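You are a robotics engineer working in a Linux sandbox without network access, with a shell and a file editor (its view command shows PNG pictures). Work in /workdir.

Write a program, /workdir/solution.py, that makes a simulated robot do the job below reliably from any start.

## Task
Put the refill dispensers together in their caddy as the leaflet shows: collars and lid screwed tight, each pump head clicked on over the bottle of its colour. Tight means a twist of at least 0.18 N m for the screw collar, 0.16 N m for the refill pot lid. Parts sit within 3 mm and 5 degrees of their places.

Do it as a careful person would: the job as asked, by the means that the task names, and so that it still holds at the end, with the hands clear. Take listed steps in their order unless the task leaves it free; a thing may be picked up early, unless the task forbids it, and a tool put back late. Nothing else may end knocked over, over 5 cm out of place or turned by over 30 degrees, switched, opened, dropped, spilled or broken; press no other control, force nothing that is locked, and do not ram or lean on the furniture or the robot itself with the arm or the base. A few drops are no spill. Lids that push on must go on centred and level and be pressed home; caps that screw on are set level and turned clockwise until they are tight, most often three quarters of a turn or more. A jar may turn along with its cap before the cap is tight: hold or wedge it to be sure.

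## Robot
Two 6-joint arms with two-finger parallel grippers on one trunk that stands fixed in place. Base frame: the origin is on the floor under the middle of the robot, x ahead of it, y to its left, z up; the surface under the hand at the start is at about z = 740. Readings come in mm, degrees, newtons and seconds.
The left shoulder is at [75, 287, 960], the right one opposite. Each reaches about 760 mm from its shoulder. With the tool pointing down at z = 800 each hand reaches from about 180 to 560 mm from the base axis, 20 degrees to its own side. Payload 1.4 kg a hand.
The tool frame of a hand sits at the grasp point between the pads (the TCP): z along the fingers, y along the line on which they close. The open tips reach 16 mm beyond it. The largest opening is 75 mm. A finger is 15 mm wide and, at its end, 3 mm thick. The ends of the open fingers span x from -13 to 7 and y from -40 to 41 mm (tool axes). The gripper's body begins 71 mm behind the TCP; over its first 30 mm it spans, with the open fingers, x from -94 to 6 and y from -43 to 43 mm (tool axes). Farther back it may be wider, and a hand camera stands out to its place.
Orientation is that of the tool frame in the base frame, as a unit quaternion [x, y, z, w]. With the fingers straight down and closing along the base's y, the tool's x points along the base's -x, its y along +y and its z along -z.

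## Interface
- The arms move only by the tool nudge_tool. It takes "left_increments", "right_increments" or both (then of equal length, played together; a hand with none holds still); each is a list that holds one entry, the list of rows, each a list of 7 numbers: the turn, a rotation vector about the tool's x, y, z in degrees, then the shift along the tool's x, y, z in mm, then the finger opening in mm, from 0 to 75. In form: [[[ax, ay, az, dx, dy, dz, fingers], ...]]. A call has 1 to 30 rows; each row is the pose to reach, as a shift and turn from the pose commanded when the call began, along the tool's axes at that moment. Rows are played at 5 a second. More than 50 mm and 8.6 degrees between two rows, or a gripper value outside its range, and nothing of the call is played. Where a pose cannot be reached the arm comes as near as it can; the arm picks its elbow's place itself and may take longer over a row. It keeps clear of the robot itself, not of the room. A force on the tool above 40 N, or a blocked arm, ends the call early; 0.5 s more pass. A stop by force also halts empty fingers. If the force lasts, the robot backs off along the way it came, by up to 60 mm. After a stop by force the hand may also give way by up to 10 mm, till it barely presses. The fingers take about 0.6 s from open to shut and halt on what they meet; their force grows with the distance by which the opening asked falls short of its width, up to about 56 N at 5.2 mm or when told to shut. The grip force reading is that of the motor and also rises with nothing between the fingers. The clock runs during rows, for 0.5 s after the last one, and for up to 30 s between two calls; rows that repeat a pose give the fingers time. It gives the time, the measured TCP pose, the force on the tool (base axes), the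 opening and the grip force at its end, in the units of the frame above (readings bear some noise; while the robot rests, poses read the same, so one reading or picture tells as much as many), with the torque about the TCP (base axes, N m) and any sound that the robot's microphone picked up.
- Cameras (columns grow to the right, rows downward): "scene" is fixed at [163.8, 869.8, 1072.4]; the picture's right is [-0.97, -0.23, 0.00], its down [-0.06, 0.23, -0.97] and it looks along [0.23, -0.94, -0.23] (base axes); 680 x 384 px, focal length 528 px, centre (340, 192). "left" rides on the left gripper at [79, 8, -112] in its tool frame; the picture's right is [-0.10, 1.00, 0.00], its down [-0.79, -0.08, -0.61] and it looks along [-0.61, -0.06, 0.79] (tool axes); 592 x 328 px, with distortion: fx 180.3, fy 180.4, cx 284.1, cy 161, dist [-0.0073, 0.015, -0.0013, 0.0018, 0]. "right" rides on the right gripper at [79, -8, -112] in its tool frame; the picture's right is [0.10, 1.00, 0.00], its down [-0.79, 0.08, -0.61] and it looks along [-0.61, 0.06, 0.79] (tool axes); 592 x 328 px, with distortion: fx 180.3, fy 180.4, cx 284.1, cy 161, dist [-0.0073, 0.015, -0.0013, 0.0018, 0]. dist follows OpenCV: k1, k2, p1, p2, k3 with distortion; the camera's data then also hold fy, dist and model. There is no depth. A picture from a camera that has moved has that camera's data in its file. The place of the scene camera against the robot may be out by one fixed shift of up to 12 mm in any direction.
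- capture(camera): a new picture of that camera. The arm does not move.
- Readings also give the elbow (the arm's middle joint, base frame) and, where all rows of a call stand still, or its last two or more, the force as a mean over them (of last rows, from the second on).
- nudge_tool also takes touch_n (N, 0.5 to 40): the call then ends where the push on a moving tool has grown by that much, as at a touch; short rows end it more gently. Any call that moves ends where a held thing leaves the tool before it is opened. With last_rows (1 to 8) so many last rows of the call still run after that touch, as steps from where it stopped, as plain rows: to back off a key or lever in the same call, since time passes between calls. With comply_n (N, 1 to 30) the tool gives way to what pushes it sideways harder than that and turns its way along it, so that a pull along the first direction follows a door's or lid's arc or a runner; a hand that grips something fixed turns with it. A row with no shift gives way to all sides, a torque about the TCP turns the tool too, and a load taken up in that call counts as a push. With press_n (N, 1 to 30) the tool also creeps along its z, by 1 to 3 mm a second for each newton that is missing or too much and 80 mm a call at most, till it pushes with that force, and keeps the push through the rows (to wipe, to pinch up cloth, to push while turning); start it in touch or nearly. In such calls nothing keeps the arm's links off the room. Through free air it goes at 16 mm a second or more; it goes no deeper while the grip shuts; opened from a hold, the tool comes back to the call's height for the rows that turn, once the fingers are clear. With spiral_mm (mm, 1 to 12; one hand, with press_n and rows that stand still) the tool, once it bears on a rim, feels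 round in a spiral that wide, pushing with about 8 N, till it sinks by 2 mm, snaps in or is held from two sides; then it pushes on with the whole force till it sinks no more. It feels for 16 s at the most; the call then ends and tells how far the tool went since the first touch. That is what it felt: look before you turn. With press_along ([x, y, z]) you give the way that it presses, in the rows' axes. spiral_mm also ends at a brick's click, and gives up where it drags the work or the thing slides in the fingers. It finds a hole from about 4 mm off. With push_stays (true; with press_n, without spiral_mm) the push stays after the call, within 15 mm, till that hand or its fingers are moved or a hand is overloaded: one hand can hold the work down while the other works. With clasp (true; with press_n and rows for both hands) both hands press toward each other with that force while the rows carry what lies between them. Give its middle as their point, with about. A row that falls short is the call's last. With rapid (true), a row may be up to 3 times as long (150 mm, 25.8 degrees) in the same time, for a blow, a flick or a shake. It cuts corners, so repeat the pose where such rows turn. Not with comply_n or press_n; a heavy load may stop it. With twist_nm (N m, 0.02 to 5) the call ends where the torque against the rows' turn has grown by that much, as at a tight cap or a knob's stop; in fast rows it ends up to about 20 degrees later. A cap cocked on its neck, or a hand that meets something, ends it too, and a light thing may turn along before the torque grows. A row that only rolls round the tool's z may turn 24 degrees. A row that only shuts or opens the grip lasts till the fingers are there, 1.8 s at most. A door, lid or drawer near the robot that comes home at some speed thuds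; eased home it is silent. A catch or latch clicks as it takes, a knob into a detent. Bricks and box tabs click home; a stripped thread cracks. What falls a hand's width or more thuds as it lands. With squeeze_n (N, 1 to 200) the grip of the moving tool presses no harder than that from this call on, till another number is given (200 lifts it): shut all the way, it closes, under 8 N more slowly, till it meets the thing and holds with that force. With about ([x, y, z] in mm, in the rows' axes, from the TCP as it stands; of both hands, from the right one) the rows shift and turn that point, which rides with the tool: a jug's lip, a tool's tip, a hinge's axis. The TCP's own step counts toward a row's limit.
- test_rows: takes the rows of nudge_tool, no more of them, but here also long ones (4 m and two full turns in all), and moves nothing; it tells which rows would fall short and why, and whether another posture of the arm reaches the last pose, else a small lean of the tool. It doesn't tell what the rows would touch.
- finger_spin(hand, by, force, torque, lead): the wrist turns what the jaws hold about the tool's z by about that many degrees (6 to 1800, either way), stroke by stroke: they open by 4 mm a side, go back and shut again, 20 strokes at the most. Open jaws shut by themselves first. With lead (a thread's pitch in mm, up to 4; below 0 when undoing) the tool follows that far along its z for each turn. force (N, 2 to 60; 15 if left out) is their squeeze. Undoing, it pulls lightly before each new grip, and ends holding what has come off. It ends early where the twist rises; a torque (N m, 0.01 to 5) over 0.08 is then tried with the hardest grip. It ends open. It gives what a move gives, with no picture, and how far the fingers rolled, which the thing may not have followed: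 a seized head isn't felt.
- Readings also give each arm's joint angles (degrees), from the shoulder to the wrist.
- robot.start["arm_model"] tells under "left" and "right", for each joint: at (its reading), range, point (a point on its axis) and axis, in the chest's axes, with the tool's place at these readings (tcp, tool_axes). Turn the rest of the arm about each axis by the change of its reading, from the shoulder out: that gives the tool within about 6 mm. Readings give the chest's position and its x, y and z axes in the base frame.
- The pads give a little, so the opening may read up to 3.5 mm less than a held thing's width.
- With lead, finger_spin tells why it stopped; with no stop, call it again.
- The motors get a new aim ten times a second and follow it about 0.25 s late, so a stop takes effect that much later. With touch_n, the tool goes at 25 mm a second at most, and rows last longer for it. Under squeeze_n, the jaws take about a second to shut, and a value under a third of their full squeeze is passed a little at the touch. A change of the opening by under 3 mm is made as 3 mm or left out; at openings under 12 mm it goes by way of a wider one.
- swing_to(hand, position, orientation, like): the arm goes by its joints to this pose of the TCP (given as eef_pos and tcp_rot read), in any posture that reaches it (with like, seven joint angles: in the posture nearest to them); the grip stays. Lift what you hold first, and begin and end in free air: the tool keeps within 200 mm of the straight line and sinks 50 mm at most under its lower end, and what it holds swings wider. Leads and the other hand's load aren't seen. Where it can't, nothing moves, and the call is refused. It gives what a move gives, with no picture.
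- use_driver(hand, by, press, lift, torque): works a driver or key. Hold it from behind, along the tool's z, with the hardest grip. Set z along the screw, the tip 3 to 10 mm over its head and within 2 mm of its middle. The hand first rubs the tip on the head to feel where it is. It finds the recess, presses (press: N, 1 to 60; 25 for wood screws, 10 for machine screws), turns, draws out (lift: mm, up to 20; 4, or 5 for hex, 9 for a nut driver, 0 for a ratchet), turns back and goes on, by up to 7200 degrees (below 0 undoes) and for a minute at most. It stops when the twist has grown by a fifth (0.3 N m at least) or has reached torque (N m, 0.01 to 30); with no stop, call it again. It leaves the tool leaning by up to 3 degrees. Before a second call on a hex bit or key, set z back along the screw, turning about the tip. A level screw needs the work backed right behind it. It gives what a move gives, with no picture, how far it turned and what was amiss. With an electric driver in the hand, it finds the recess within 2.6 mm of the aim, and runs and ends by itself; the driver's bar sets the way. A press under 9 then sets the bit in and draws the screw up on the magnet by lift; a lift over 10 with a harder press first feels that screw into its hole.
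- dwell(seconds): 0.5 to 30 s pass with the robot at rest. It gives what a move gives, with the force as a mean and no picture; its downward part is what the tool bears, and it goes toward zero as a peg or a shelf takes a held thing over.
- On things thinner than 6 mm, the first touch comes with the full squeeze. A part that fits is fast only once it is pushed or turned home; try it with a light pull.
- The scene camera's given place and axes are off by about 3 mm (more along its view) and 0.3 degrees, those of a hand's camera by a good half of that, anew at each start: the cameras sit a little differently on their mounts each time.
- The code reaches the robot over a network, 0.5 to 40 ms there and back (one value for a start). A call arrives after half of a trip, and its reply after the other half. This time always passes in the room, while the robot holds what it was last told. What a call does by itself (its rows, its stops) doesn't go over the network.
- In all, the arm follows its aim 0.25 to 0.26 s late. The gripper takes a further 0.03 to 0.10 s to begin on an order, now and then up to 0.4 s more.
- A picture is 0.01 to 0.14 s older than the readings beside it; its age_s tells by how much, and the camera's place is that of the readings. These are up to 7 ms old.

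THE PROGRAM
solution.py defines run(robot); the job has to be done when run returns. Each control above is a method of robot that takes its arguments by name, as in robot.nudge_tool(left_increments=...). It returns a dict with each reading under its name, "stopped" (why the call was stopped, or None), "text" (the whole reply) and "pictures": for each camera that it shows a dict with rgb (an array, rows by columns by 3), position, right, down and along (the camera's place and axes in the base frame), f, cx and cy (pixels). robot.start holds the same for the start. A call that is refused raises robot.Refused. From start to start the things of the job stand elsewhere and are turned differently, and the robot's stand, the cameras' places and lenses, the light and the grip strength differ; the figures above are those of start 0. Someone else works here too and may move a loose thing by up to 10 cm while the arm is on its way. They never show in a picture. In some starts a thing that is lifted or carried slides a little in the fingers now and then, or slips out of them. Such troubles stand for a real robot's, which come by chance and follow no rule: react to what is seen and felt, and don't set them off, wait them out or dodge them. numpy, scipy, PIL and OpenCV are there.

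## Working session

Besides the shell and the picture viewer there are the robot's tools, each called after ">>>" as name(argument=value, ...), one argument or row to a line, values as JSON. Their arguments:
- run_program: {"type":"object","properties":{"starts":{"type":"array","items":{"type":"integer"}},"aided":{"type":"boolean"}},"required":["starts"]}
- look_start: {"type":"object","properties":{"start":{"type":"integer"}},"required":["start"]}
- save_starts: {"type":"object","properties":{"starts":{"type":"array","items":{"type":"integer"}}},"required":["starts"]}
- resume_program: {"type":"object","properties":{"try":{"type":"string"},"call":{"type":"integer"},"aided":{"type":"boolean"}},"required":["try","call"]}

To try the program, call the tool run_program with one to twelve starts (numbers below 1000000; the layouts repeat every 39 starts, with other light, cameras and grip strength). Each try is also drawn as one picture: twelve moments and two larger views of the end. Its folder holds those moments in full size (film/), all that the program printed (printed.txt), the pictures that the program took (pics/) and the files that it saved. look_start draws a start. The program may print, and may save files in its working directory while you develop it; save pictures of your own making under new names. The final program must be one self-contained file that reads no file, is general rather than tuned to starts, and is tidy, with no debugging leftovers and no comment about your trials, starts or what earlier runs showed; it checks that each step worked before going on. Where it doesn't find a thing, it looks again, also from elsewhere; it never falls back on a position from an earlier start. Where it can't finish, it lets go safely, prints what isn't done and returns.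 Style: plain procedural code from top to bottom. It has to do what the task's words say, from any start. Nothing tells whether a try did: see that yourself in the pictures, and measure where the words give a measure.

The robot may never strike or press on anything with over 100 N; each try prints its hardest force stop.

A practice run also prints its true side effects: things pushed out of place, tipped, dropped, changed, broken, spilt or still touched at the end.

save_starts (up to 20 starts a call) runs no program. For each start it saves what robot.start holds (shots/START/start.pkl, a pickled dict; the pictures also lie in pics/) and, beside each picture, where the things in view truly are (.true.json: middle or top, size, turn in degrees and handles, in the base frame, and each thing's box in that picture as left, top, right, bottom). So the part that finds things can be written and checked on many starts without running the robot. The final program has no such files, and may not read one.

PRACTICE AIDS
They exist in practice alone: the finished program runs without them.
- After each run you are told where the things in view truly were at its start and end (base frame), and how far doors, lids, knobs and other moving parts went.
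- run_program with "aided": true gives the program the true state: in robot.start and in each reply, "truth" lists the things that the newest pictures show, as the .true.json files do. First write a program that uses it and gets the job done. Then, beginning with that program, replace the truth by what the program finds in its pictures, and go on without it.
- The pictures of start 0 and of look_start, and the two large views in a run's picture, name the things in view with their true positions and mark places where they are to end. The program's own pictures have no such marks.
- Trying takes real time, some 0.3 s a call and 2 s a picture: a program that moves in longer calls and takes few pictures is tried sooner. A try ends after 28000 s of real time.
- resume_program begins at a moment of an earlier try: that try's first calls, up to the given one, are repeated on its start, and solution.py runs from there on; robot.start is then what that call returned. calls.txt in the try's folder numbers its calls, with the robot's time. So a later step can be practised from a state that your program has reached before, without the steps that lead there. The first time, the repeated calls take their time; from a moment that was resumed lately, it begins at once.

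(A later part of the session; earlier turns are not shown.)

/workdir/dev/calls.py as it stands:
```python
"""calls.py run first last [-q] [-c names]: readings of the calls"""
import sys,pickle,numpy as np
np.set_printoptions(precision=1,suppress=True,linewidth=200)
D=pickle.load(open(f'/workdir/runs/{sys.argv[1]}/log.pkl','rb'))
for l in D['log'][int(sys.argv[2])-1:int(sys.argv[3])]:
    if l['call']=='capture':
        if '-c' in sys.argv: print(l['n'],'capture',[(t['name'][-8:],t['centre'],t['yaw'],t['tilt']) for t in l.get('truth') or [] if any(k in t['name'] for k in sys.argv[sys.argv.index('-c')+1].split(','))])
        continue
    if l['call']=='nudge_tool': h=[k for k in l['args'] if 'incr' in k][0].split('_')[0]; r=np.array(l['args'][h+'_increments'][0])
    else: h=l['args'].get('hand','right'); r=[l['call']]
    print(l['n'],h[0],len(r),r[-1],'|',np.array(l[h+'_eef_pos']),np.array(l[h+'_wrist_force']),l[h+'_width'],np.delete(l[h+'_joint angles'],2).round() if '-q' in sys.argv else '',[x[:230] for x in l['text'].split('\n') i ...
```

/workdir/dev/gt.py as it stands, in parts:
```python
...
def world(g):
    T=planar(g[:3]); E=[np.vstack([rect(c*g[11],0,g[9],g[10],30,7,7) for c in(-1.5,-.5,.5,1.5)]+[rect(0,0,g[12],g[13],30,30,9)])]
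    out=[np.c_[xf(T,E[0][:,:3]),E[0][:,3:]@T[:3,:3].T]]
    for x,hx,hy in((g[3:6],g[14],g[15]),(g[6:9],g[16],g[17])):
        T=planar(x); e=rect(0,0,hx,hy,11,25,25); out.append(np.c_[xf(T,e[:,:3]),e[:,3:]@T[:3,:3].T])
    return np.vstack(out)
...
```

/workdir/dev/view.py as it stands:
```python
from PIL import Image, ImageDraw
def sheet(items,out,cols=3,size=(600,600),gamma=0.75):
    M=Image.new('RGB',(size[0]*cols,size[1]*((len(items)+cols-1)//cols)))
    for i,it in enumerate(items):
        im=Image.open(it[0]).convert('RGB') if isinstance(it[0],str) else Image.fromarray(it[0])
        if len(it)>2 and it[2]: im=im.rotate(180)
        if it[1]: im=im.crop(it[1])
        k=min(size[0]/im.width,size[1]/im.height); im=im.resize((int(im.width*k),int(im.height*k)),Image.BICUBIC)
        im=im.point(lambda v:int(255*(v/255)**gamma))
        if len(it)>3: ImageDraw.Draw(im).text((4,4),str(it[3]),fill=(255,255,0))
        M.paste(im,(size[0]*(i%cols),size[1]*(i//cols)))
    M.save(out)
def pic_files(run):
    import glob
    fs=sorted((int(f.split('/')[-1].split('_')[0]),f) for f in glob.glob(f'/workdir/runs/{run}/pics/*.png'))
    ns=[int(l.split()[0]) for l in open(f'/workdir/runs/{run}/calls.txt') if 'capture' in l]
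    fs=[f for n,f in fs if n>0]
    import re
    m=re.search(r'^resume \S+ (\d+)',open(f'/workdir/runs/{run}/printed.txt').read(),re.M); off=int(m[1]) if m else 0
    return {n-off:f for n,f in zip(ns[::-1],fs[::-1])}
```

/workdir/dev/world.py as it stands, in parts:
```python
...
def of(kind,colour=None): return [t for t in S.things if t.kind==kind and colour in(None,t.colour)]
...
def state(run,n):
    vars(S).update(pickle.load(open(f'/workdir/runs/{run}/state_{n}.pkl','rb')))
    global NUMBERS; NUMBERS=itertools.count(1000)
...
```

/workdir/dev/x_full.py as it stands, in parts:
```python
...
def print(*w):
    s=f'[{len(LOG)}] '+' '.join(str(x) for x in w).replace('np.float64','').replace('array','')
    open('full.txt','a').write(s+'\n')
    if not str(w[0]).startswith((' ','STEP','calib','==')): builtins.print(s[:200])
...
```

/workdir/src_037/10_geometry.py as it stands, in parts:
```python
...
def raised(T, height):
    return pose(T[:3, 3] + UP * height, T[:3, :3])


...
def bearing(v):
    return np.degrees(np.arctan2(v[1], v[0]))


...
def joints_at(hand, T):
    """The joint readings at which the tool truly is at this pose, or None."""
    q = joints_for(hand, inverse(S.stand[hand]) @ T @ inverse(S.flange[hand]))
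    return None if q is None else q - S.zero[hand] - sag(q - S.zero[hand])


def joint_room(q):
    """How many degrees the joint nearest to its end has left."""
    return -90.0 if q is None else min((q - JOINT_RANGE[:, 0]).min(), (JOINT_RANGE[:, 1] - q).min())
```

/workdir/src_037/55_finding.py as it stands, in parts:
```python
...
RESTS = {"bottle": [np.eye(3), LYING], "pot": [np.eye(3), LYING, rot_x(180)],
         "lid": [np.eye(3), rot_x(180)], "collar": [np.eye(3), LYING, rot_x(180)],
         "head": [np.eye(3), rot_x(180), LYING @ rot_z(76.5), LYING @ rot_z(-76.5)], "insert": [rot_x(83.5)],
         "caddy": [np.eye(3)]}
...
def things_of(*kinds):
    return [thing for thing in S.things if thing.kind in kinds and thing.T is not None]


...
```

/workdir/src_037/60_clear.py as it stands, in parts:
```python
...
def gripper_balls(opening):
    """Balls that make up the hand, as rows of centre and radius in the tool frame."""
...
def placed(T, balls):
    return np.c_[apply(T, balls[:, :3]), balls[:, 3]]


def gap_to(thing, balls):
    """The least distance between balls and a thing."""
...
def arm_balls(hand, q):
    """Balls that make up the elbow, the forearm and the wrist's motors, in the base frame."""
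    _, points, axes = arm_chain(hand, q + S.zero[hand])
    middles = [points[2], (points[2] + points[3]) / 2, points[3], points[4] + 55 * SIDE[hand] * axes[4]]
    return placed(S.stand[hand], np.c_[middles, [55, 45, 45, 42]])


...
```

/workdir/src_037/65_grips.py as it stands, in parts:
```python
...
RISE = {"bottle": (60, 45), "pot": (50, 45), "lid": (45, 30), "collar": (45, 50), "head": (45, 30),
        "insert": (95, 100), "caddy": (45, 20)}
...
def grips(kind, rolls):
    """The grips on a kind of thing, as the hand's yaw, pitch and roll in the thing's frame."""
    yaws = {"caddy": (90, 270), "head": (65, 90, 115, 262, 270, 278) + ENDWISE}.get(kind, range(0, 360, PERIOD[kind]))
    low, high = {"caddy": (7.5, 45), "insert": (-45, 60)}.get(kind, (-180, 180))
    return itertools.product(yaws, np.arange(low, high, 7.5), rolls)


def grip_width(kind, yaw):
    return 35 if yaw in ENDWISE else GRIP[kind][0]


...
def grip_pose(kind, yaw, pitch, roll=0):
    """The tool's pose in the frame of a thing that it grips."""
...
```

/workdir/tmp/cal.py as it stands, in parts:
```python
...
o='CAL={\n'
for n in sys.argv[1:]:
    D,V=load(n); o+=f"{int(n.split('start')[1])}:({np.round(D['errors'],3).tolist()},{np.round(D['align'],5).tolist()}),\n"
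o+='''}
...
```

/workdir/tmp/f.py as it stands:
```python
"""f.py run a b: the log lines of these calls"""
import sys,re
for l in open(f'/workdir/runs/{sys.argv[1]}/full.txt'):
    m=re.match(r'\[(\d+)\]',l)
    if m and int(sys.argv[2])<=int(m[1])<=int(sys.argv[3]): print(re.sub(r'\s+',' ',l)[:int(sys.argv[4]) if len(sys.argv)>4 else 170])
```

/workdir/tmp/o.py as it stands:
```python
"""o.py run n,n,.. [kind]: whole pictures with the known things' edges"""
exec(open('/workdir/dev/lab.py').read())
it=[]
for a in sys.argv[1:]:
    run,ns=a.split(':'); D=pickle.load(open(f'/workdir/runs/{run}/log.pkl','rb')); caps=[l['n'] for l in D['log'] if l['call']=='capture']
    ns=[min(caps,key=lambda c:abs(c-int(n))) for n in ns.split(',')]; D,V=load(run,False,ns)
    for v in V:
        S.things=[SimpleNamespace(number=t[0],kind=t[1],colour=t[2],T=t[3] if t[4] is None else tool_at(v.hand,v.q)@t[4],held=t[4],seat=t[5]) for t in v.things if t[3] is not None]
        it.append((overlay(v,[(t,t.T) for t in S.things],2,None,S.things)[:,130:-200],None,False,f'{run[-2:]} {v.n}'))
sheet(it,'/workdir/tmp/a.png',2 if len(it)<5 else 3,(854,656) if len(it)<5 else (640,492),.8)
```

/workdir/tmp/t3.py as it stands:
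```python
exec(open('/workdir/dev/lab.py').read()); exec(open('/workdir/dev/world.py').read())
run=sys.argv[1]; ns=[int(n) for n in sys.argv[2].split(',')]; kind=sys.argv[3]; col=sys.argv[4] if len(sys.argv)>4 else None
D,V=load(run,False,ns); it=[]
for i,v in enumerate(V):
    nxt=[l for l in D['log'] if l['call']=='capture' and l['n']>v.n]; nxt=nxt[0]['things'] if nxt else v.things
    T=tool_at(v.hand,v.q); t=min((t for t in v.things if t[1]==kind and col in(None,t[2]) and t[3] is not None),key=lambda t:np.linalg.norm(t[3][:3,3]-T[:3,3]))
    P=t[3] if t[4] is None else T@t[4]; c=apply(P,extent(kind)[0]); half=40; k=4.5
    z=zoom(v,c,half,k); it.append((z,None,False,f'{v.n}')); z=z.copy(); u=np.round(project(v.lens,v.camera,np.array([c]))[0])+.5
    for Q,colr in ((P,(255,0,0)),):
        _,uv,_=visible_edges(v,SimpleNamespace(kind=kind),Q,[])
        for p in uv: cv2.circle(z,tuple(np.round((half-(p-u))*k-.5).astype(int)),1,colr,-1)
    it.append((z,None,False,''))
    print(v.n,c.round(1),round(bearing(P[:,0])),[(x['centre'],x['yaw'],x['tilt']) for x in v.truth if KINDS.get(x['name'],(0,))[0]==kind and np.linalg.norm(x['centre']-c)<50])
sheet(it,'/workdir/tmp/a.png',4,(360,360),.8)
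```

```bash
cd /workdir; export OMP_NUM_THREADS=1 OPENBLAS_NUM_THREADS=1; cat dev/world.py dev/lab.py; cat tmp/p.py tmp/p2.py; ls runs/037_start18/state_*
```

```text
KINDS={'bottle caddy':('caddy',None),'cleanser dispenser':('bottle','green'),'toner dispenser':('bottle','blue'),'lotion dispenser':('bottle','pink'),'refill pot':('pot','gold'),'refill pot lid':('lid','gold'),'screw collar':('collar','gold'),'pump head':('head',None),'pump insert':('insert','white'),'pump board':('board',None),'bottle board':('tray',None)}
def against(th,truth):
    ts=[t for n,L in truth.items() for t in L if n in KINDS and KINDS[n][0]==th.kind and KINDS[n][1] in (None,th.colour)]
    if not ts or th.T is None: return None
    c=apply(th.T,extent(th.kind)[0]); t=min(ts,key=lambda t:np.linalg.norm((c-t['centre'])[:2]))
    per={'bottle':90,'pot':90,'head':360,'caddy':360,'board':360,'tray':360}.get(th.kind,1e-3)
    return np.r_[c-t['centre'],wrap(bearing(th.T[:,0])-t['yaw'],per),tilt_of(th.T)-t['tilt']]
def of(kind,colour=None): return [t for t in S.things if t.kind==kind and colour in(None,t.colour)]
def alignment(D):
    """true frame -> my frame, from the things as they were just before being gripped"""
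    caps=[l for l in D['log'] if l['call']=='capture']; P=[];Q=[]
    for c,d in zip(caps,caps[1:]):
        for t,u in zip(c['things'],d['things']):
            if t[4] is None and u[4] is not None and t[3] is not None or (t[1]=='caddy' and t[4] is None and c['n']%5==0 and c['n']>100):
                ce=apply(t[3],extent(t[1])[0]); tr=[x['centre'] for x in c['truth'] if KINDS.get(x['name'],(0,))[0]==t[1] and np.linalg.norm(x['centre']-ce)<28]
                if tr: P.append(tr[0]); Q.append(ce)
    P=np.array(P);Q=np.array(Q); w=np.ones(len(P))
    for _ in range(6):
        p=(P*w[:,None]).sum(0)/w.sum(); q=(Q*w[:,None]).sum(0)/w.sum(); a=P-p;b=Q-q
        yaw=np.degrees(np.arctan2((w*(a[:,0]*b[:,1]-a[:,1]*b[:,0])).sum(),(w*(a[:,:2]*b[:,:2]).sum(1)).sum()))
        A=pose((q-rot_z(yaw)@p)*[1,1,0],rot_z(yaw)); r=np.linalg.norm((apply(A,P)-Q)[:,:2],axis=1); w=1/(1+(r/1.5)**2)
    return A,np.median(r)
def state(run,n):
    vars(S).update(pickle.load(open(f'/workdir/runs/{run}/state_{n}.pkl','rb')))
    global NUMBERS; NUMBERS=itertools.count(1000)
def steps_of(run):
    import re
    return [(int(m[1]),m[2]) for m in re.finditer(r'checkpoint (\d+) (.*) \d+',open(f'/workdir/runs/{run}/full.txt').read())]
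def as_at(v):
    """things as known at view v"""
    for num,kind,col,T,held,seat in v.things:
        t=[t for t in S.things if t.number==num][0]; t.T,t.held,t.seat=T,held,seat
import glob, pickle, sys, time, os, json
for f in sorted(glob.glob('/workdir/src/*.py')): exec(compile(open(f).read(),f,'exec'))
sys.path.insert(0,'/workdir/dev')
from view import *
np.set_printoptions(precision=2, suppress=True, linewidth=200)
def T_of(p,q): return pose(p,Rotation.from_quat(q).as_matrix())
def camT(p):
    R=np.array([p['right'],p['down'],p['along']]).T; U,_,V=np.linalg.svd(R); return pose(p['position'],U@V)
def overlay(view,items,k=3,crop=None,others=()):
    im=cv2.resize(view.lens['rgb'],None,fx=k,fy=k,interpolation=cv2.INTER_CUBIC)
    cs,_=cv2.findContours(cv2.resize(view.free,None,fx=k,fy=k,interpolation=cv2.INTER_NEAREST),cv2.RETR_LIST,cv2.CHAIN_APPROX_NONE); cv2.drawContours(im,cs,-1,(0,0,255),1)
    allp=[]
    for th,T in items:
        P,uv,n=visible_edges(view,th,T,[o for o in others if o is not th])
        if not len(P): continue
        d,s=nearest_edges(view.image,uv,n,2); allp.append(uv)
        for a,e,q in zip(uv,d,s): cv2.circle(im,tuple(np.round((a+.5)*k-.5).astype(int)),1 if k<5 else 2,(0,255,0) if abs(e)<.6 and q>10 else (255,0,0),-1)
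    if crop and allp:
        uv=np.vstack(allp); lo=np.maximum(uv.min(0)-crop,0)*k; hi=(uv.max(0)+crop)*k; im=im[int(lo[1]):int(hi[1]),int(lo[0]):int(hi[0])]
    return np.ascontiguousarray(im[::-1,::-1])
def truths(st,L):
    TR={}
    for l in [st]+L:
        for t in l.get('truth',[]): TR[t['name'],tuple(t['centre'])]=t
    return list(TR.values())
def load(run,align=True,only=None):
    D=pickle.load(open(f'/workdir/runs/{run}/log.pkl','rb'))
    S.zero={};S.stand={};S.flange={}; set_errors(D['errors']); V=[]; files=pic_files(run); w=dict(left=75,right=75)
    for l in D['log']:
        if l['call']=='capture':
            h=l['args']['camera']
            if h=='scene': continue
            if only and l['n'] not in only: continue
            if 'rgb' not in l['pictures'][h]: l['pictures'][h]['rgb']=np.array(Image.open(files[l['n']]).convert('RGB'))
            v=make_view(h,l['pictures'][h],l['q'][h],w[h]); v.n=l['n']; v.truth=l.get('truth'); v.things=l.get('things'); V.append(v)
        elif 'left_width' in l: w={h:l[h+'_width'] for h in SIDE}
    if align and D['truth']:
        t=D['truth']['bottle caddy'][0]; T=pose([*t['centre'][:2],740],rot_z(t['yaw']))
        fs=[s for s in (sight_caddy(v,[T]) for v in V[:22:3]) if s and np.linalg.norm(s.T[:3,3]-T[:3,3])<25]
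        d=np.median([difference(s.T,T) for s in fs],0); d[2:5]=0; A=T@inverse(moved(T,d)); D['align']=A
        for h in SIDE: S.stand[h]=A@S.stand[h]
        for v in V: v.camera=camera_pose(v)
    return D,V
def mosaic(V,z=740,step=1.5):
    xs,ys=np.arange(100,800,step),np.arange(-650,650,step); acc=0;W=0
    for v in V:
        im,ok=top_view(v,z,xs,ys); g=np.stack(np.broadcast_arrays(xs[:,None],ys[None,:],float(z)),-1)-v.camera[:3,3]
        w=ok*(abs(g[...,2])/np.linalg.norm(g,axis=2))**12; acc=acc+im*w[...,None]; W=W+w
    im=(acc/(W[...,None]+1e-12)).astype(np.uint8)[::-1,::-1].copy()
    for x in range(100,800,100): cv2.line(im,(0,int((xs[-1]-x)/step)),(len(ys),int((xs[-1]-x)/step)),(0,255,255),1)
    for y in range(-600,650,100): cv2.line(im,(int((ys[-1]-y)/step),0),(int((ys[-1]-y)/step),len(xs)),(0,255,255) if y else (255,0,0),1)
    return im
def load2(run,n):
    ns={}; exec(open('/workdir/dev/cal.py').read().split('def use_cal')[0],ns)
    D=pickle.load(open(f'/workdir/runs/{run}/log.pkl','rb'))
    S.zero={};S.stand={};S.flange={}; set_errors(np.array(ns['CAL'][n][0])); V={}; w={h:D['start'][h+'_width'] for h in SIDE}
    for h in SIDE: S.stand[h]=np.array(ns['CAL'][n][1])@S.stand[h]
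    for l in D['log']:
        if l['call']=='capture':
            h=l['args']['camera']
            if h=='scene': continue
            v=make_view(h,l['pictures'][h],l['q'][h],w[h]); v.n=l['n']; v.truth=l.get('truth'); v.w=w[h]; V[v.n]=v
        elif 'left_width' in l: w={h:l[h+'_width'] for h in SIDE}
    return D,V
def rectify(v,O,ex,ey,us,vs,k=6,grid=10):
    u=np.arange(us[0],us[1],1/k); w=np.arange(vs[1],vs[0],-1/k)
    P=np.array(O,float)+u[None,:,None]*np.array(ex)+w[:,None,None]*np.array(ey)
    im=sample(v.lens['rgb'],project(v.lens,v.camera,P),cv2.INTER_CUBIC).copy()
    for a in range(-300,300,grid):
        for b in range(-300,300,grid):
            if us[0]<a<us[1] and vs[0]<b<vs[1]: cv2.circle(im,(int((a-us[0])*k),int((vs[1]-b)*k)),2 if a and b else 3,(255,0,0),-1)
    return im
def facing(v,p,us,vs,k=6,grid=10):
    d=unit((np.array(p,float)-v.camera[:3,3])*[1,1,0]); return rectify(v,p,np.cross(d,UP),UP,us,vs,k,grid)
def zoom(v,p,half=40,k=5):
    u=project(v.lens,v.camera,np.array([p],float))[0]; im=cv2.getRectSubPix(v.lens['rgb'],(2*half,2*half),tuple(map(float,np.round(u)+.5)))
    return cv2.resize(im[::-1,::-1],None,fx=k,fy=k,interpolation=cv2.INTER_CUBIC)
def scatter(xs,ys,lim,title,size=300):
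    im=np.full((size,size,3),255,np.uint8); f=lambda v,l:int(size/2+v/l*size/2)
    for g in np.arange(-5,5,.5): cv2.line(im,(f(g,lim[0]),0),(f(g,lim[0]),size),(220,)*3 if g else (0,0,0)); cv2.line(im,(0,f(g,lim[1])),(size,f(g,lim[1])),(220,)*3 if g else (0,0,0))
    for (x,y),c in zip(zip(xs,ys),[(255,0,0),(0,0,255),(0,160,0),(0,0,0)]):
        for a,b in zip(x,y): cv2.circle(im,(f(a,lim[0]),f(-b,lim[1])),2,c,-1)
    cv2.putText(im,title,(4,14),0,.45,(0,0,0)); return im
def load3(run):
    import re
    D,V=load(run,False); w=open(f'/workdir/runs/{run}/printed.txt').read().strip().split('\n')[-1]
    a=[float(x) for x in re.findall(r'-?\d+\.?\d*',w)]; t=D['truth']['bottle caddy'][0]
    T=pose(a[:3],rot_z(t['yaw']+wrap(a[3]-t['yaw'],180))); D['caddy']=pose([*t['centre'][:2],740],rot_z(t['yaw'])); A=D['caddy']@inverse(T)
    for h in SIDE: S.stand[h]=A@S.stand[h]
    for v in V: v.camera=camera_pose(v)
    return D,V
S.wood={}
def classes(v):
    im=np.zeros(v.image.shape,np.uint8)
    for k,c in dict(green=(0,200,0),blue=(0,90,255),pink=(255,0,200),gold=(255,200,0),grey=(70,70,70),white=(255,255,255)).items(): im[colours(v)[k]]=c
    return im
exec(open('/workdir/dev/lab.py').read()); exec(open('/workdir/dev/world.py').read())
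def note(*w): pass
for n in sys.argv[1:]:
    D,V=load3(f'022_start{n}'); learn_wood(V); S.things=[]; S.working=None; S.holding=dict(left=None,right=None); S.caddy=new_thing('caddy',D['caddy']); find_furniture(V)
    w=share_maps(V,('wood',),744)[0]; print(n,'front',(w[:45:2,np.abs(YS)<300]>.7).mean(1).round(1))
    for T in rack_places(): print(against(new_thing('insert',T,'white'),D['truth']))
    for k,c in [('bottle',c) for c in('green','blue','pink')]+[('pot','gold'),('lid','gold')]+[('collar','gold')]*3+[('head',c) for c in('green','blue','pink')]: find(new_thing(k,None,c),V)
    def show(th,goals,seated):
        t0=time.time(); takes,puts=stances(th,[(0,th.T)],False),stances(th,goals,True,seated); p=link(th.kind,takes,puts); t1=time.time()
        r=plan_relay(th,takes,puts) if p.cost>14 and takes else SimpleNamespace(total=np.inf); t2=time.time()
        v=viewpoint(centre(th),190+np.linalg.norm(extent(th.kind)[1]),[th])
        print(' ',th.kind,th.colour,centre(th).round(),len(takes),len(puts),*[f'{q.cost:.1f} {q.hand[0]} {q.take[0]},{q.take[1]} {q.put[0]},{q.put[1]} {q.goal[:2,3].round()} t{tilt_of(q.goal):.0f}' for q in (p,r) if hasattr(q,'hand')],f'tot {r.total:.1f} view {v[0]:.1f} {v[1]} time {t1-t0:.1f} {t2-t1:.1f} {time.time()-t2:.1f}')
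    G=caddy_places(); show(S.caddy,G,False); S.caddy.T=G[0][1]; print(G[0][0],G[0][1][:2,3],bearing(G[0][1][:,0]))
    for k,c,p in [('pot',None,3)]+[(k,COLOURS[p] if k in('bottle','head') else None,p) for k in('bottle','insert','collar','head') for p in range(3)]+[('lid',None,3)]:
        th=next_of(k,c); show(th,[(0,seat_at(p,REST[k]))],True); th.seat=(p,HOME[k]); follow_caddy()
        if k in('lid','collar'): print('    ',best_strokes(th))
exec(open('/workdir/dev/lab.py').read()); exec(open('/workdir/dev/world.py').read())
def note(*w): pass
def show(p): return f'{p.cost:.1f} {p.hand[0]} take {p.take} put {p.put} {p.goal[:2,3].round()} t{tilt_of(p.goal):.0f} y{bearing(p.goal[:,0]):.0f}' if hasattr(p,'hand') else '-'
def chain(th,pocket):
    for i in range(4):
        t0=time.time(); takes,ends=stances(th,[(0,th.T)],False),endings(th.kind,stances(th,[(0,seat_at(pocket,REST[th.kind]))],True,True))
        p=link(th.kind,takes,ends); r=plan_relay(th,takes,ends) if p.cost>14 else SimpleNamespace(cost=np.inf)
        print('  ',centre(th).round(),round(tilt_of(th.T)),len(takes),show(p),'|',show(r),f'{time.time()-t0:.1f}s')
        if p.cost<r.cost+6: return
        if r.cost==np.inf:
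            c,h,T,pull=plan_drag(th); print('   drag',c,h,pull,None if T is None else (tilt_of(T),joints_at(h,T)))
            if T is None: return
            th.T=pose(pull)@th.T
        else: th.T=r.goal
if __name__=='__main__' and len(sys.argv)==1:
  for run,n,cap,kind,col,pocket in (('029_start54',600,606,'head','blue',1),('029_start55',807,814,'head','pink',2),('029_start42',None,None,'collar',None,0)):
    D=pickle.load(open(f'/workdir/runs/{run}/log.pkl','rb')); st=steps_of(run)
    if n is None: state(run,st[-1][0]); th=min(of(kind),key=lambda t:np.linalg.norm(apply(inverse(of('rack')[0].T),t.T[:3,3])[1])); print(st[-2:],apply(inverse(of('rack')[0].T),th.T[:3,3]))
    else:
        state(run,n); c=[l for l in D['log'] if l['call']=='capture' and l['n']>cap][0]; as_at(SimpleNamespace(things=c['things'])); th=of(kind,col)[0]
    th.failed=[]; print(run); chain(th,pocket)
runs/037_start18/state_0.pkl
runs/037_start18/state_164.pkl
runs/037_start18/state_191.pkl
runs/037_start18/state_225.pkl
runs/037_start18/state_389.pkl
runs/037_start18/state_427.pkl
runs/037_start18/state_462.pkl
runs/037_start18/state_505.pkl
runs/037_start18/state_574.pkl
runs/037_start18/state_58.pkl
runs/037_start18/state_643.pkl
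runs/037_start18/state_724.pkl
runs/037_start18/state_753.pkl
runs/037_start18/state_787.pkl
runs/037_start18/state_821.pkl
runs/037_start18/state_83.pkl
runs/037_start18/state_951.pkl
```

```bash
cd /workdir; export OMP_NUM_THREADS=1 OPENBLAS_NUM_THREADS=1; cat > tmp/why.py <<'E'
exec(open('/workdir/dev/lab.py').read()); exec(open('/workdir/dev/world.py').read())
def note(*w): pass
def why(th,hand,rolls=(0,)):
    for grip in grips(th.kind,rolls):
        P=th.T@grip_pose(th.kind,*grip)
        if P[2,2]>-0.55 or abs(P[2,1])>0.1+abs(grip[2])/57: continue
        q=joints_at(hand,P); r=joint_room(q)
        if r<0: continue
        op=grip_width(th.kind,grip[0])+17; rise=RISE[th.kind][0]
        balls=placed(P,gripper_balls(round(op))); column=np.vstack([balls+[0,0,z,0] for z in np.linspace(0,rise,5)])
        gaps=sorted((round(gap_to(o,column),1),o.kind,o.colour) for o in things_of("shelf","leaflet","wall","cloth","rack",*RESTS) if o is not th)[:2]
        ga=sorted((round(gap_to(o,arm_balls(hand,q)),1),o.kind) for o in things_of("shelf","leaflet","wall","cloth","rack",*RESTS) if o is not th)[:1]
        print(grip,'room',round(r,1),round(joint_room(joints_at(hand,raised(P,rise))),1),q.round(),gaps,ga)
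if __name__=='__main__' and len(sys.argv)>1:
    state(sys.argv[1],int(sys.argv[2])); th=of(sys.argv[3],sys.argv[5] if len(sys.argv)>5 else None)[0]; print(th.T[:3,3],bearing(th.T[:,0]),of('leaflet')[0].T[:3,3]); why(th,sys.argv[4])
E
python3 tmp/why.py 037_start18 83 pot left
```

```text
[591.93 159.29 740.  ] 59.39289412951909 [664. -21. 740.]
(0, np.float64(37.5), 0) room 4.4 -12.4 [ 22.  74.  33.  65. 127.  81.] [(np.float64(18.6), 'leaflet', None), (np.float64(53.5), 'bottle', 'green')] [(np.float64(50.2), 'leaflet')]
(0, np.float64(45.0), 0) room 8.4 0.1 [ 24.  74.  37.  62. 135.  83.] [(np.float64(21.2), 'leaflet', None), (np.float64(54.7), 'bottle', 'green')] [(np.float64(61.1), 'leaflet')]
(0, np.float64(52.5), 0) room 10.2 4.4 [ 26.  74.  39.  61. 142.  85.] [(np.float64(21.1), 'leaflet', None), (np.float64(56.0), 'bottle', 'green')] [(np.float64(69.9), 'leaflet')]
(180, np.float64(-45.0), 0) room 1.3 1.2 [ 31.  84.  30.  65. 135. -88.] [(np.float64(20.8), 'leaflet', None), (np.float64(58.8), 'bottle', 'green')] [(np.float64(77.7), 'leaflet')]
(180, np.float64(-37.5), 0) room 4.2 1.4 [ 29.  81.  33.  65. 127. -90.] [(np.float64(21.0), 'leaflet', None), (np.float64(56.7), 'bottle', 'green')] [(np.float64(73.6), 'leaflet')]
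(180, np.float64(-30.0), 0) room 4.7 -0.8 [ 28.  78.  34.  66. 120. -91.] [(np.float64(21.2), 'leaflet', None), (np.float64(54.6), 'bottle', 'green')] [(np.float64(69.6), 'leaflet')]
(180, np.float64(-22.5), 0) room 3.0 -7.2 [ 26.  78.  32.  68. 112. -93.] [(np.float64(21.6), 'leaflet', None), (np.float64(52.6), 'bottle', 'green')] [(np.float64(66.8), 'leaflet')]
(270, np.float64(22.5), 0) room 26.4 20.7 [ 14.  63.  55.  39.  84. -14.] [(np.float64(-4.5), 'bottle', 'green'), (np.float64(5.7), 'leaflet', None)] [(np.float64(42.5), 'leaflet')]
(270, np.float64(30.0), 0) room 42.9 39.0 [ 13.  55.  72.  23.  81. -13.] [(np.float64(-15.6), 'bottle', 'green'), (np.float64(14.3), 'leaflet', None)] [(np.float64(60.6), 'leaflet')]
(270, np.float64(37.5), 0) room 55.4 52.6 [ 12.  50.  84.   8.  79. -13.] [(np.float64(-20.9), 'bottle', 'green'), (np.float64(22.9), 'leaflet', None)] [(np.float64(78.3), 'leaflet')]
(270, np.float64(45.0), 0) room 65.6 63.7 [ 11.  48.  95.  -7.  77. -12.] [(np.float64(-16.0), 'bottle', 'green'), (np.float64(25.5), 'leaflet', None)] [(np.float64(96.0), 'bottle')]
(270, np.float64(52.5), 0) room 66.3 72.5 [ 11.  46. 103. -22.  74. -11.] [(np.float64(-14.1), 'bottle', 'green'), (np.float64(25.4), 'leaflet', None)] [(np.float64(78.3), 'bottle')]
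```

```bash
cd /workdir; export OMP_NUM_THREADS=1 OPENBLAS_NUM_THREADS=1; python3 tmp/f.py 037_start18 227 238 200; rm -f tmp/a.png; python3 tmp/t3.py 037_start18 227,229,231,235,237,246 bottle pink; cat tmp/h2.py
```

```text
[227] find bottle pink [(0.56, 0.84, [594.0, 285.0], 0), (0.51, 0.84, [594.0, 284.0], 0), (0.48, 0.84, [595.0, 284.0], 0), (0.36, 0.74, [659.0, 262.0], 90), (0.32, 0.74, [666.0, 279.0], 90)] 
[227] plan bottle pink [594.02 284.64 787. ] 0 127 10 23 [((3.3), 'left', (270, (22.5), 0), (180, (22.5), 0), ([335.26, 19.02, 748.1 ]), 0)] 
[229] refit bottle 130 0.61 -0.0 [-0.79 -0.01 -0. -0.03 -0.01 -0.19] 
[229] refit bottle 130 0.61 -0.001 [ 0.08 0. -0. -0.03 -0.01 -0.15] 
[231] refit bottle 127 0.51 0.002 [-0.61 -0.45 0. -0.02 -0.03 -0.08] 
[231] refit bottle 257 0.57 0.002 [ 0.54 0.2 -0.09 -0.05 -0.03 -0.18] 
[235] refit bottle 106 0.55 -0.007 [-3. -0.33 -0.1 0. -0. -0.8 ] 
[235] shut 39.4 [ 3.76 1.47 0.46 0.4 -0.1 0.84] 
[237] load bottle 108 0.88 0.039 [-0.48 0.82 -2.63 0.45 0.18 -0.53] 39.4 
227 [593.8 284.6 787. ] 141 [([595.0, 287.0, 787.0], -129.0, 0)]
229 [594.  284.6 787. ] 127 [([595.0, 287.0, 787.0], -129.0, 0)]
231 [593.3 284.7 787. ] 127 [([595.0, 287.0, 787.0], -129.0, 0)]
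235 [593.4 284.2 786.9] 126 [([590.0, 284.0, 787.0], -146.0, 1)]
237 [586.2 284.1 801.5] 126 [([585.0, 284.0, 802.0], -146.0, 1)]
246 [335.8  19.7 822.3] -11 [([339.0, 25.0, 825.0], 79.0, 0)]
"""bottle vs pocket truth errors at last capture before hover"""
exec(open('/workdir/dev/lab.py').read()); exec(open('/workdir/dev/world.py').read())
import re
for run in sys.argv[1:]:
    D=pickle.load(open(f'/workdir/runs/{run}/log.pkl','rb')); L=D['log']
    S.zero={};S.stand={};S.flange={}; set_errors(D['errors'])
    lines=[(int(l[1:l.index(']')]),l[l.index(']')+1:].rstrip()) for l in open(f'/workdir/runs/{run}/full.txt') if l[0]=='[']
    caps=[l for l in L if l['call']=='capture']
    for i,(n,s) in enumerate(lines):
        if not s.startswith('   hover'): continue
        k=max(j for j,c in enumerate(caps) if c['n']<n); c=caps[k]; h=c['args']['camera']; T=tool_at(h,c['q'][h])
        if k+1>=len(caps): continue
        num,kind,col,_,held,_=[t for t in c['things'] if t[4] is not None][0]
        if kind not in JARS: continue
        P=T@held; ce=apply(P,extent(kind)[0])
        tr=min((t for t in c['truth'] if KINDS.get(t['name'],(0,))[0]==kind),key=lambda t:np.linalg.norm(t['centre']-ce),default=None)
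        tc=[t for t in c['truth'] if 'caddy' in t['name']]
        if tr is None or not tc: continue
        tc=tc[0]; C=[t for t in caps[k+1]['things'] if t[1]=='caddy'][0][3]
        TC=pose([*tc['centre'][:2],740],rot_z(bearing(C[:,0])+wrap(tc['yaw']-bearing(C[:,0]),180)))
        a=apply(inverse(TC),tr['centre']); b=apply(inverse(C),ce); y=bearing(T[:,1])-90
        e=rot_z(-y)@C[:3,:3]@(a-b); dy=wrap(tr['yaw']-tc['yaw'],90)-wrap(bearing(P[:,0])-bearing(C[:,0]),90)
        hv=np.array(re.findall(r'-?\d+\.?\d*',s[s.index('['):]),float)
        seq=[]
        for m,t in lines[i+1:]:
            w=t.split()
            if w[0] not in('touch','wiggle','down','press'): break
            v=np.array(re.findall(r'-?\d+\.?\d*',t[t.index('['):]),float); u=rot_z(-y)@v[:3]; seq.append(w[0][0]+f'({u[0]:.1f},{u[1]:.1f},{u[2]:.1f})')
        print(run[-7:],c['n'],kind,h[0],'err',e.round(1),f'yaw {dy:.1f} tilt',tr['tilt'],f'p {180-tilt_of(T):.0f} J6 {c["q"][h][5]:.0f} hover',(rot_z(-y)@hv[:3])[:2].round(1),*seq[:3],'OK' if len(seq)>2 and seq[-1][0]=='d' else 'xx')
```

View /workdir/tmp/a.png

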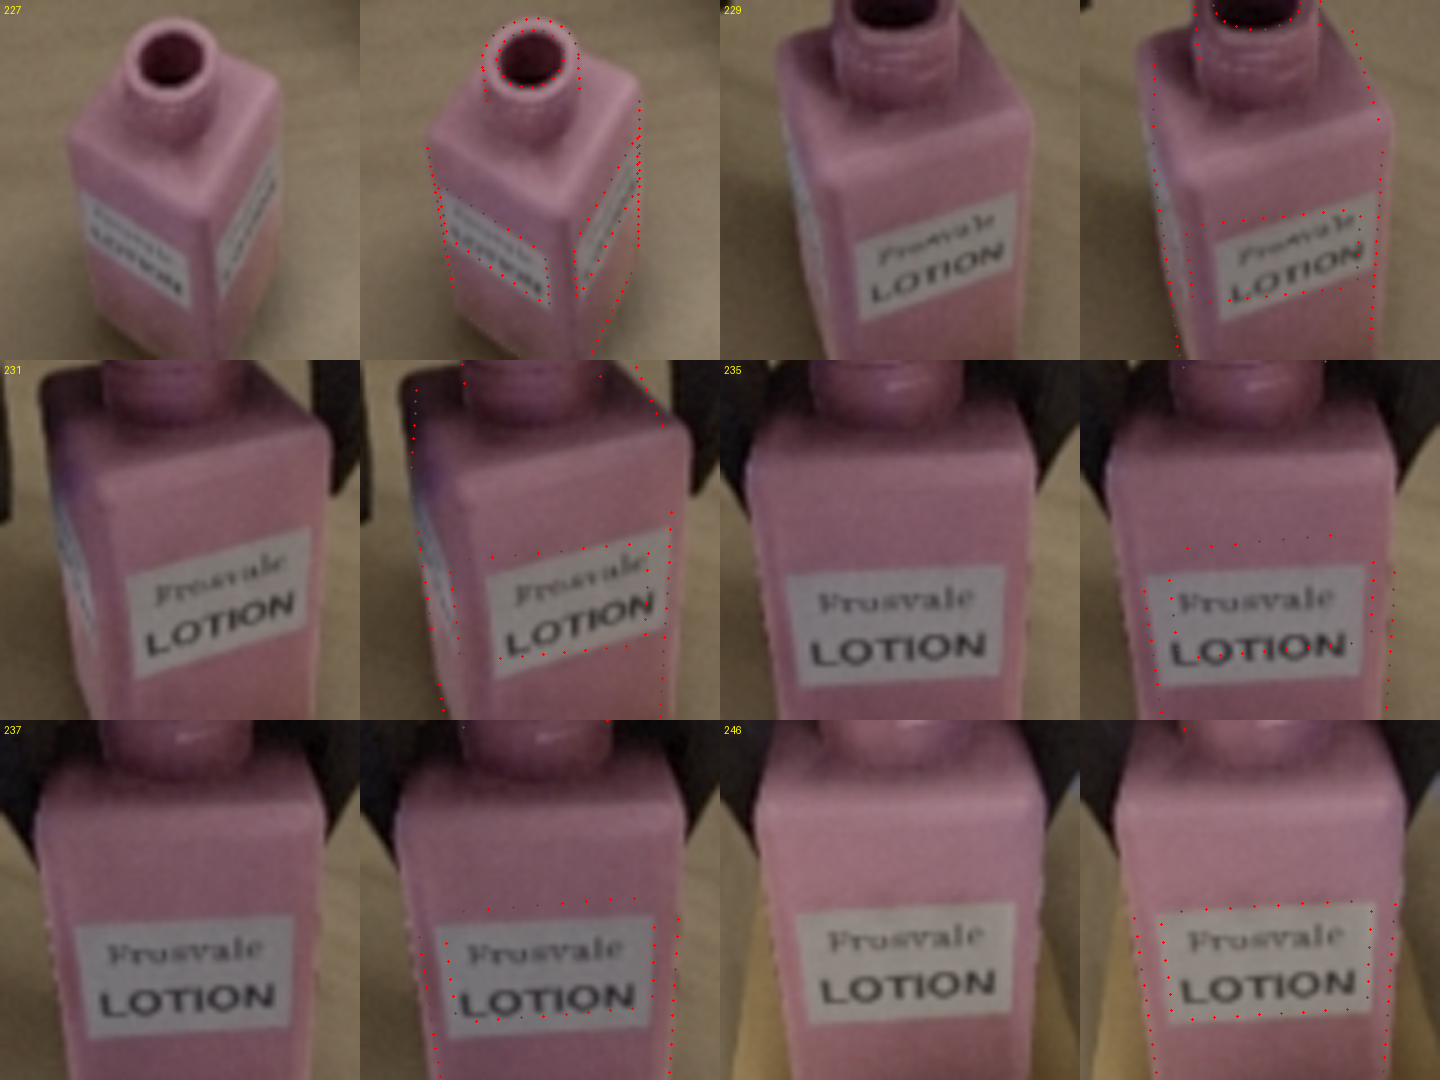

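```bash
cd /workdir; export OMP_NUM_THREADS=1 OPENBLAS_NUM_THREADS=1; for a in "108 726 790" "93 600 650" "62 592 630" "11 595 640"; do set -- $a; echo == $1; python3 tmp/f.py 037_start$1 $2 $3 240 | grep 'plan\|shut\|head on\|drag\|STEP' | cut -c1-240; done; for a in "45 704 730" "94 674 700"; do set -- $a; echo == $1; python3 tmp/f.py 037_start$1 $2 $3 200 | grep -v '== ch\|find' ; done; grep -h 'plan head' runs/037*/full.txt | grep -c '[36]\.5, \|13\.5, '
```

```text
== 108
[727] == checkpoint 727 the pink head on its bottle 115 
[727] STEP the pink head on its bottle 
[729] plan head pink [ 335.67 -302.54 749. ] 0 170 12 64 [((8.7), 'right', (193.5, (0.0), 0), (193.5, (0.0), 0), ([ 405., -375., 748.]), 0)] 
[736] the pink head on its bottle: the fingers shut to 17 mm instead of 35 mm 
[742] plan head pink [ 334.4 -292.93 749. ] 0 98 35 64 [((8.4), 'right', (262, (0.0), 0), (262, (0.0), 0), ([312.41, -4.83, 867.32]), 0)] 
[746] the pink head on its bottle: it is not where it was 
[756] plan head pink [ 273.25 -257.25 749. ] 0 112 43 61 [((1.0), 'right', (270, (-7.5), 0), (270, (-7.5), 0), ([312.63, -6.02, 867.36]), 0)] 
[763] shut 16.8 [-0.35 0.13 0.01 0.24 -0.03 -0.15] 
[782] STEP the lid on the pot 
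[784] plan lid gold [412.99 102.61 748. ] 0 37 78 24 [((1.5), 'left', (255, (-7.5), 0), (300, (-7.5), 0), ([311.46, 58.99, 798.62]), 0)] 
== 93
[601] plan head blue [ 389.46 -448.42 749. ] 180 26 35 60 [((31.4), 'right', (346.5, (142.5), 0), (346.5, (135.0), 0), ([ 292.21, -484.5 , 748.99]), 90)] 
[610] the blue head on its bottle: the fingers shut to 17 mm instead of 35 mm 
[621] plan head blue [ 387.69 -438.49 749. ] 180 -27 36 60 [((39.9), 'right', (166.5, (-180.0), 0), (166.5, (-180.0), 0), ([ 390., -315., 766.]), 180)] 
[633] shut 34.1 [-0.39 -0.25 -0.11 0.01 0.18 0.06] 
[648] plan head blue [ 389.09 -313.61 757. ] 180 91 38 60 [((32.8), 'right', (346.5, (142.5), 0), (346.5, (127.5), 0), ([ 390. , -306. , 756.99]), 90)] 
== 62
[593] plan head blue [ 629.23 -277.8 749. ] 0 84 0 66 [((13.3), 'right', (193.5, (0.0), 16), (193.5, (0.0), 16), ([ 420., -375., 740.]), 0)] 
[602] the blue head on its bottle: the fingers shut to 17 mm instead of 35 mm 
[613] plan head blue [ 642.96 -279.89 749. ] 0 50 2 66 [((17.4), 'right', (346.5, (22.5), -16), (346.5, (22.5), -16), ([ 420., -375., 740.]), 0)] 
[621] shut 33.9 [ 3.35 1.05 4.47 -4.61 -2.69 -10.28] 
== 11
[597] plan head pink [ 290.67 -218.45 749. ] 0 -172 8 64 [((9.5), 'right', (193.5, (0.0), 0), (193.5, (0.0), 0), ([ 405., -375., 740.]), 0)] 
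[605] the pink head on its bottle: the fingers shut to 0 mm instead of 35 mm 
[611] plan head pink [ 288.76 -210.1 749. ] 0 -167 8 64 [((8.3), 'right', (166.5, (-7.5), 0), (166.5, (-7.5), 0), ([ 390., -375., 740.]), 0)] 
[618] shut 33.8 [-0.71 0.35 0.83 -0.13 -0.39 -0.6 ] 
[628] plan head pink [ 387.65 -373.82 749. ] 0 90 54 64 [((0.9), 'right', (278, (15.0), 0), (278, (15.0), 0), ([314.24, 85.57, 868.14]), 0)] 
[640] shut 16.5 [0.88 0.63 0.85 0.06 0.01 0.5 ] 
== 45
[705] plan lid gold [440.75 215.5 756. ] 0 45 176 24 [((1.2), 'left', (300, (-7.5), 0), (300, (-7.5), 0), ([314.67, 77.04, 800.26]), 0)] 
[707] refit lid 52 0.83 -0.001 [-2.39 -0.1 -0. 0. -0.01 0. ] 
[707] refit lid 52 0.85 0.001 [-0.01 0.06 0. 0. -0.01 0. ] 
[709] refit lid 53 0.84 -0.001 [ 1.38 0.08 0. 0.01 -0.01 0. ] 
[709] refit lid 105 0.73 -0.008 [-0.46 -0.18 0.08 0.01 -0.01 0. ] 
[716] the lid on the pot: the hand does not get down to it 
[720] refit caddy 268 0.86 -0.002 [-1.55 -1.4 -0.15 0.05 -0.01 -0.19] 
[722] plan lid gold [440.21 214.19 756. ] 0 19 177 24 [((1.4), 'left', (345, (0.0), 0), (315, (0.0), 0), ([313.41, 75.58, 800.19]), 0)] 
[724] refit lid 52 0.87 -0.001 [-0.67 0.66 -0. 0.01 0. -0. ] 
[724] refit lid 52 0.87 -0.001 [ 0. 0. -0. 0.01 0. -0. ] 
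[726] refit lid 53 0.86 -0.002 [ 0.5 0.37 -0. 0. -0. 0. ] 
[726] refit lid 105 0.83 -0.001 [-0.33 -0.27 0.1 0.02 -0. 0. ] 
== 94
[675] plan lid gold [577.87 297.84 748. ] 0 37 90 21 [((2.4), 'left', (225, (-7.5), 0), (300, (-7.5), 0), ([313.39, 157.18, 798.43]), 0)] 
[677] refit lid 52 0.92 -0.009 [ 0.03 1.01 -0.01 0. -0. 0. ] 
[677] refit lid 52 0.92 -0.009 [-0. -0. -0.01 0. -0. 0. ] 
[679] refit lid 52 0.9 -0.01 [-0.06 -0.03 -0.02 -0. -0.01 -0. ] 
[679] refit lid 105 0.9 -0.01 [ 0.03 0. -0.01 0. -0.01 0. ] 
[686] the lid on the pot: the hand does not get down to it 
[690] refit caddy 298 0.91 -0.001 [ 0.23 -0.38 -0.05 0.02 0.01 -0.24] 
[692] plan lid gold [577.81 298.26 748. ] 0 21 89 21 [((2.8), 'left', (330, (15.0), 0), (330, (15.0), 0), ([314.01, 156.78, 798.41]), 1)] 
[694] refit lid 52 0.85 0.012 [ 0.35 -0.29 0.02 0. 0.01 -0. ] 
[694] refit lid 52 0.85 0.012 [-0.01 0. 0.02 0. 0.01 -0. ] 
[696] refit lid 53 0.86 -0.004 [ 0.38 -1.5 -0. 0. -0.01 -0. ] 
[696] refit lid 105 0.78 -0.003 [-0.33 0.63 0.18 -0.01 -0.01 -0. ] 
16
```

```bash
cd /workdir; export OMP_NUM_THREADS=1 OPENBLAS_NUM_THREADS=1; python3 dev/calls.py 037_start45 708 716 | cut -c1-220;  python3 dev/calls.py 037_start94 678 686 | cut -c1-220; grep -h 'plan head' runs/037*/full.txt | grep '[36]\.5, (\|13\.5, (' | cut -c1-150 | grep "', ([0-9]*\.5"; rm -f tmp/a.png; python3 tmp/o.py 037_start108:731,733,741 037_start11:601,612 037_start93:605
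```

```text
708 l 7 [ 0.1  0.3 -0.1 -2.6  0.4 35.9 60.4] | [432.9 220.6 779.9] [ 6.4 -1.9 -0.7] 60.1  ['head pan, tilt: [0.9, 54.8]']
710 l 7 [-0.1 -0.   0.2 -3.  -2.6 11.6 60.4] | [431.5 219.2 766.7] [0.5 0.5 0.7] 60.1  ['head pan, tilt: [0.9, 54.8]']
711 l 2 [ 0.  -0.7  0.  -1.3  0.  -4.8 60.4] | [433.  218.4 767.7] [-10.9   2.    1.4] 60.1  ['head pan, tilt: [0.9, 54.8]']
712 l 3 [ 0.   0.   0.2  1.2 -0.1  0.  60.4] | [432.9 218.2 767.8] [ 1.5 -1.2 -0.1] 60.1  ['head pan, tilt: [0.9, 54.8]']
713 l 3 [ 0.  -0.3 -0.  -1.   0.  -1.4 60.4] | [432.8 218.1 768.2] [ 2.8 -0.8 -0.3] 60.1  ['head pan, tilt: [0.9, 54.8]']
714 l 3 [-0.1 -0.1 -0.3 -0.3 -0.1  0.1 60.4] | [432.  217.7 768.2] [ 3.1 -0.9 -1. ] 60.1  ['head pan, tilt: [0.9, 54.8]']
715 l 2 [ 0.   1.1 -0.3  2.6  1.1  3.4 60.4] | [432.8 218.4 769.6] [-2.2 -0.5  1. ] 60.1  ['head pan, tilt: [0.9, 54.8]']
716 l 3 [-0.  -1.1  0.3 -2.7  0.3 -3.2 60.4] | [434.6 218.  769.3] [ 3.2 -1.1 -0.7] 60.1  ['head pan, tilt: [0.9, 54.8]']
678 l 6 [ 0.3  0.1  0.4 -6.5  1.  36.  60.4] | [563.4 301.6 771.6] [0.  1.1 0.7] 60.0  
680 l 7 [-0.  -0.3 -0.4 -1.7  0.2 12.2 60.4] | [563.2 301.7 759.6] [-1.   1.2  1.2] 60.0  
681 l 2 [-0.7 -0.   0.1  0.8  2.2 -5.9 60.4] | [563.6 301.6 759.6] [11.2 -2.3 -1.6] 60.0  
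682 l 2 [ 0.8 -0.   0.  -0.8 -3.   2.4 60.4] | [562.9 300.9 760.3] [13.6 -1.7 -1.1] 60.0  
683 l 2 [-0.7  0.2 -0.2  0.6  1.9 -1.5 60.4] | [562.7 301.9 759.4] [-15.1   2.5   2. ] 60.0  
684 l 2 [-0.4 -0.2 -0.1 -0.8  1.4 -1.5 60.4] | [563.8 301.4 759.4] [ 0.5 -0.1 -0.6] 60.0  
685 l 2 [ 0.8 -0.1  0.2 -0.8 -2.8  2.3 60.4] | [561.7 301.2 758. ] [-5.4  1.3 -0.1] 60.0  
686 l 2 [-0.4  0.1  0.1  0.3  1.8 -2.1 60.4] | [566.  300.1 763.4] [ 2.5 -0.9 -0.3] 60.0  
[625]  plan head pink [ 517.18 -346.61  748.99] 90 6 3 60 [((25.1), 'right', (193.5, (97.5), 0), (193.5, (97.5), 0), ([ 435.  , -246.  ,  756.99]), 90
[650]  plan head pink [ 434.01 -255.29  756.99] 90 0 25 60 [((13.9), 'right', (193.5, (52.5), 0), (193.5, (45.0), 0), ([ 405., -375.,  740.]), 0)]
[671]  plan head blue [ 617.06 -307.84  749.  ] 0 -61 1 61 [((11.2), 'right', (346.5, (7.5), 8), (346.5, (7.5), 8), ([ 405., -150.,  740.]), 0)]
[729]  plan head pink [ 335.67 -302.54  749.  ] 0 170 12 64 [((8.7), 'right', (193.5, (0.0), 0), (193.5, (0.0), 0), ([ 405., -375.,  748.]), 0)]
[597]  plan head pink [ 290.67 -218.45  749.  ] 0 -172 8 64 [((9.5), 'right', (193.5, (0.0), 0), (193.5, (0.0), 0), ([ 405., -375.,  740.]), 0)]
[611]  plan head pink [ 288.76 -210.1   749.  ] 0 -167 8 64 [((8.3), 'right', (166.5, (-7.5), 0), (166.5, (-7.5), 0), ([ 390., -375.,  740.]), 0)]
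[609]  plan head blue [ 612.4  -318.01  749.  ] 0 56 0 60 [((12.9), 'right', (13.5, (15.0), -8), (13.5, (15.0), -8), ([ 420., -345.,  748.]), 0)]
[593]  plan head blue [ 629.23 -277.8   749.  ] 0 84 0 66 [((13.3), 'right', (193.5, (0.0), 16), (193.5, (0.0), 16), ([ 420., -375.,  740.]), 0)]
[613]  plan head blue [ 642.96 -279.89  749.  ] 0 50 2 66 [((17.4), 'right', (346.5, (22.5), -16), (346.5, (22.5), -16), ([ 420., -375.,  740.]), 0)]
[682]  plan head pink [ 566.74 -113.26  749.  ] 0 -165 0 65 [((16.0), 'right', (193.5, (15.0), -8), (193.5, (15.0), -8), ([ 420., -210.,  748.]), 0)]
[601]  plan head blue [ 389.46 -448.42  749.  ] 180 26 35 60 [((31.4), 'right', (346.5, (142.5), 0), (346.5, (135.0), 0), ([ 292.21, -484.5 ,  748.99]
[621]  plan head blue [ 387.69 -438.49  749.  ] 180 -27 36 60 [((39.9), 'right', (166.5, (-180.0), 0), (166.5, (-180.0), 0), ([ 390., -315.,  766.]), 
[648]  plan head blue [ 389.09 -313.61  757.  ] 180 91 38 60 [((32.8), 'right', (346.5, (142.5), 0), (346.5, (127.5), 0), ([ 390.  , -306.  ,  756.99]
[671]  plan head blue [ 388.67 -312.34  756.99] 90 0 23 60 [((13.2), 'right', (346.5, (52.5), 0), (346.5, (45.0), 0), ([ 375., -435.,  740.]), 0)]
[604]  plan head pink [ 282.45 -186.73  748.99] 90 -105 3 56 [((21.4), 'right', (13.5, (-97.5), 0), (13.5, (-97.5), 0), ([ 390.  , -216.  ,  756.99]),
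[626]  plan head pink [ 389.19 -223.82  756.99] 90 -1 25 56 [((14.3), 'right', (193.5, (52.5), 0), (193.5, (45.0), 0), ([ 405., -225.,  748.]), 0)]
```

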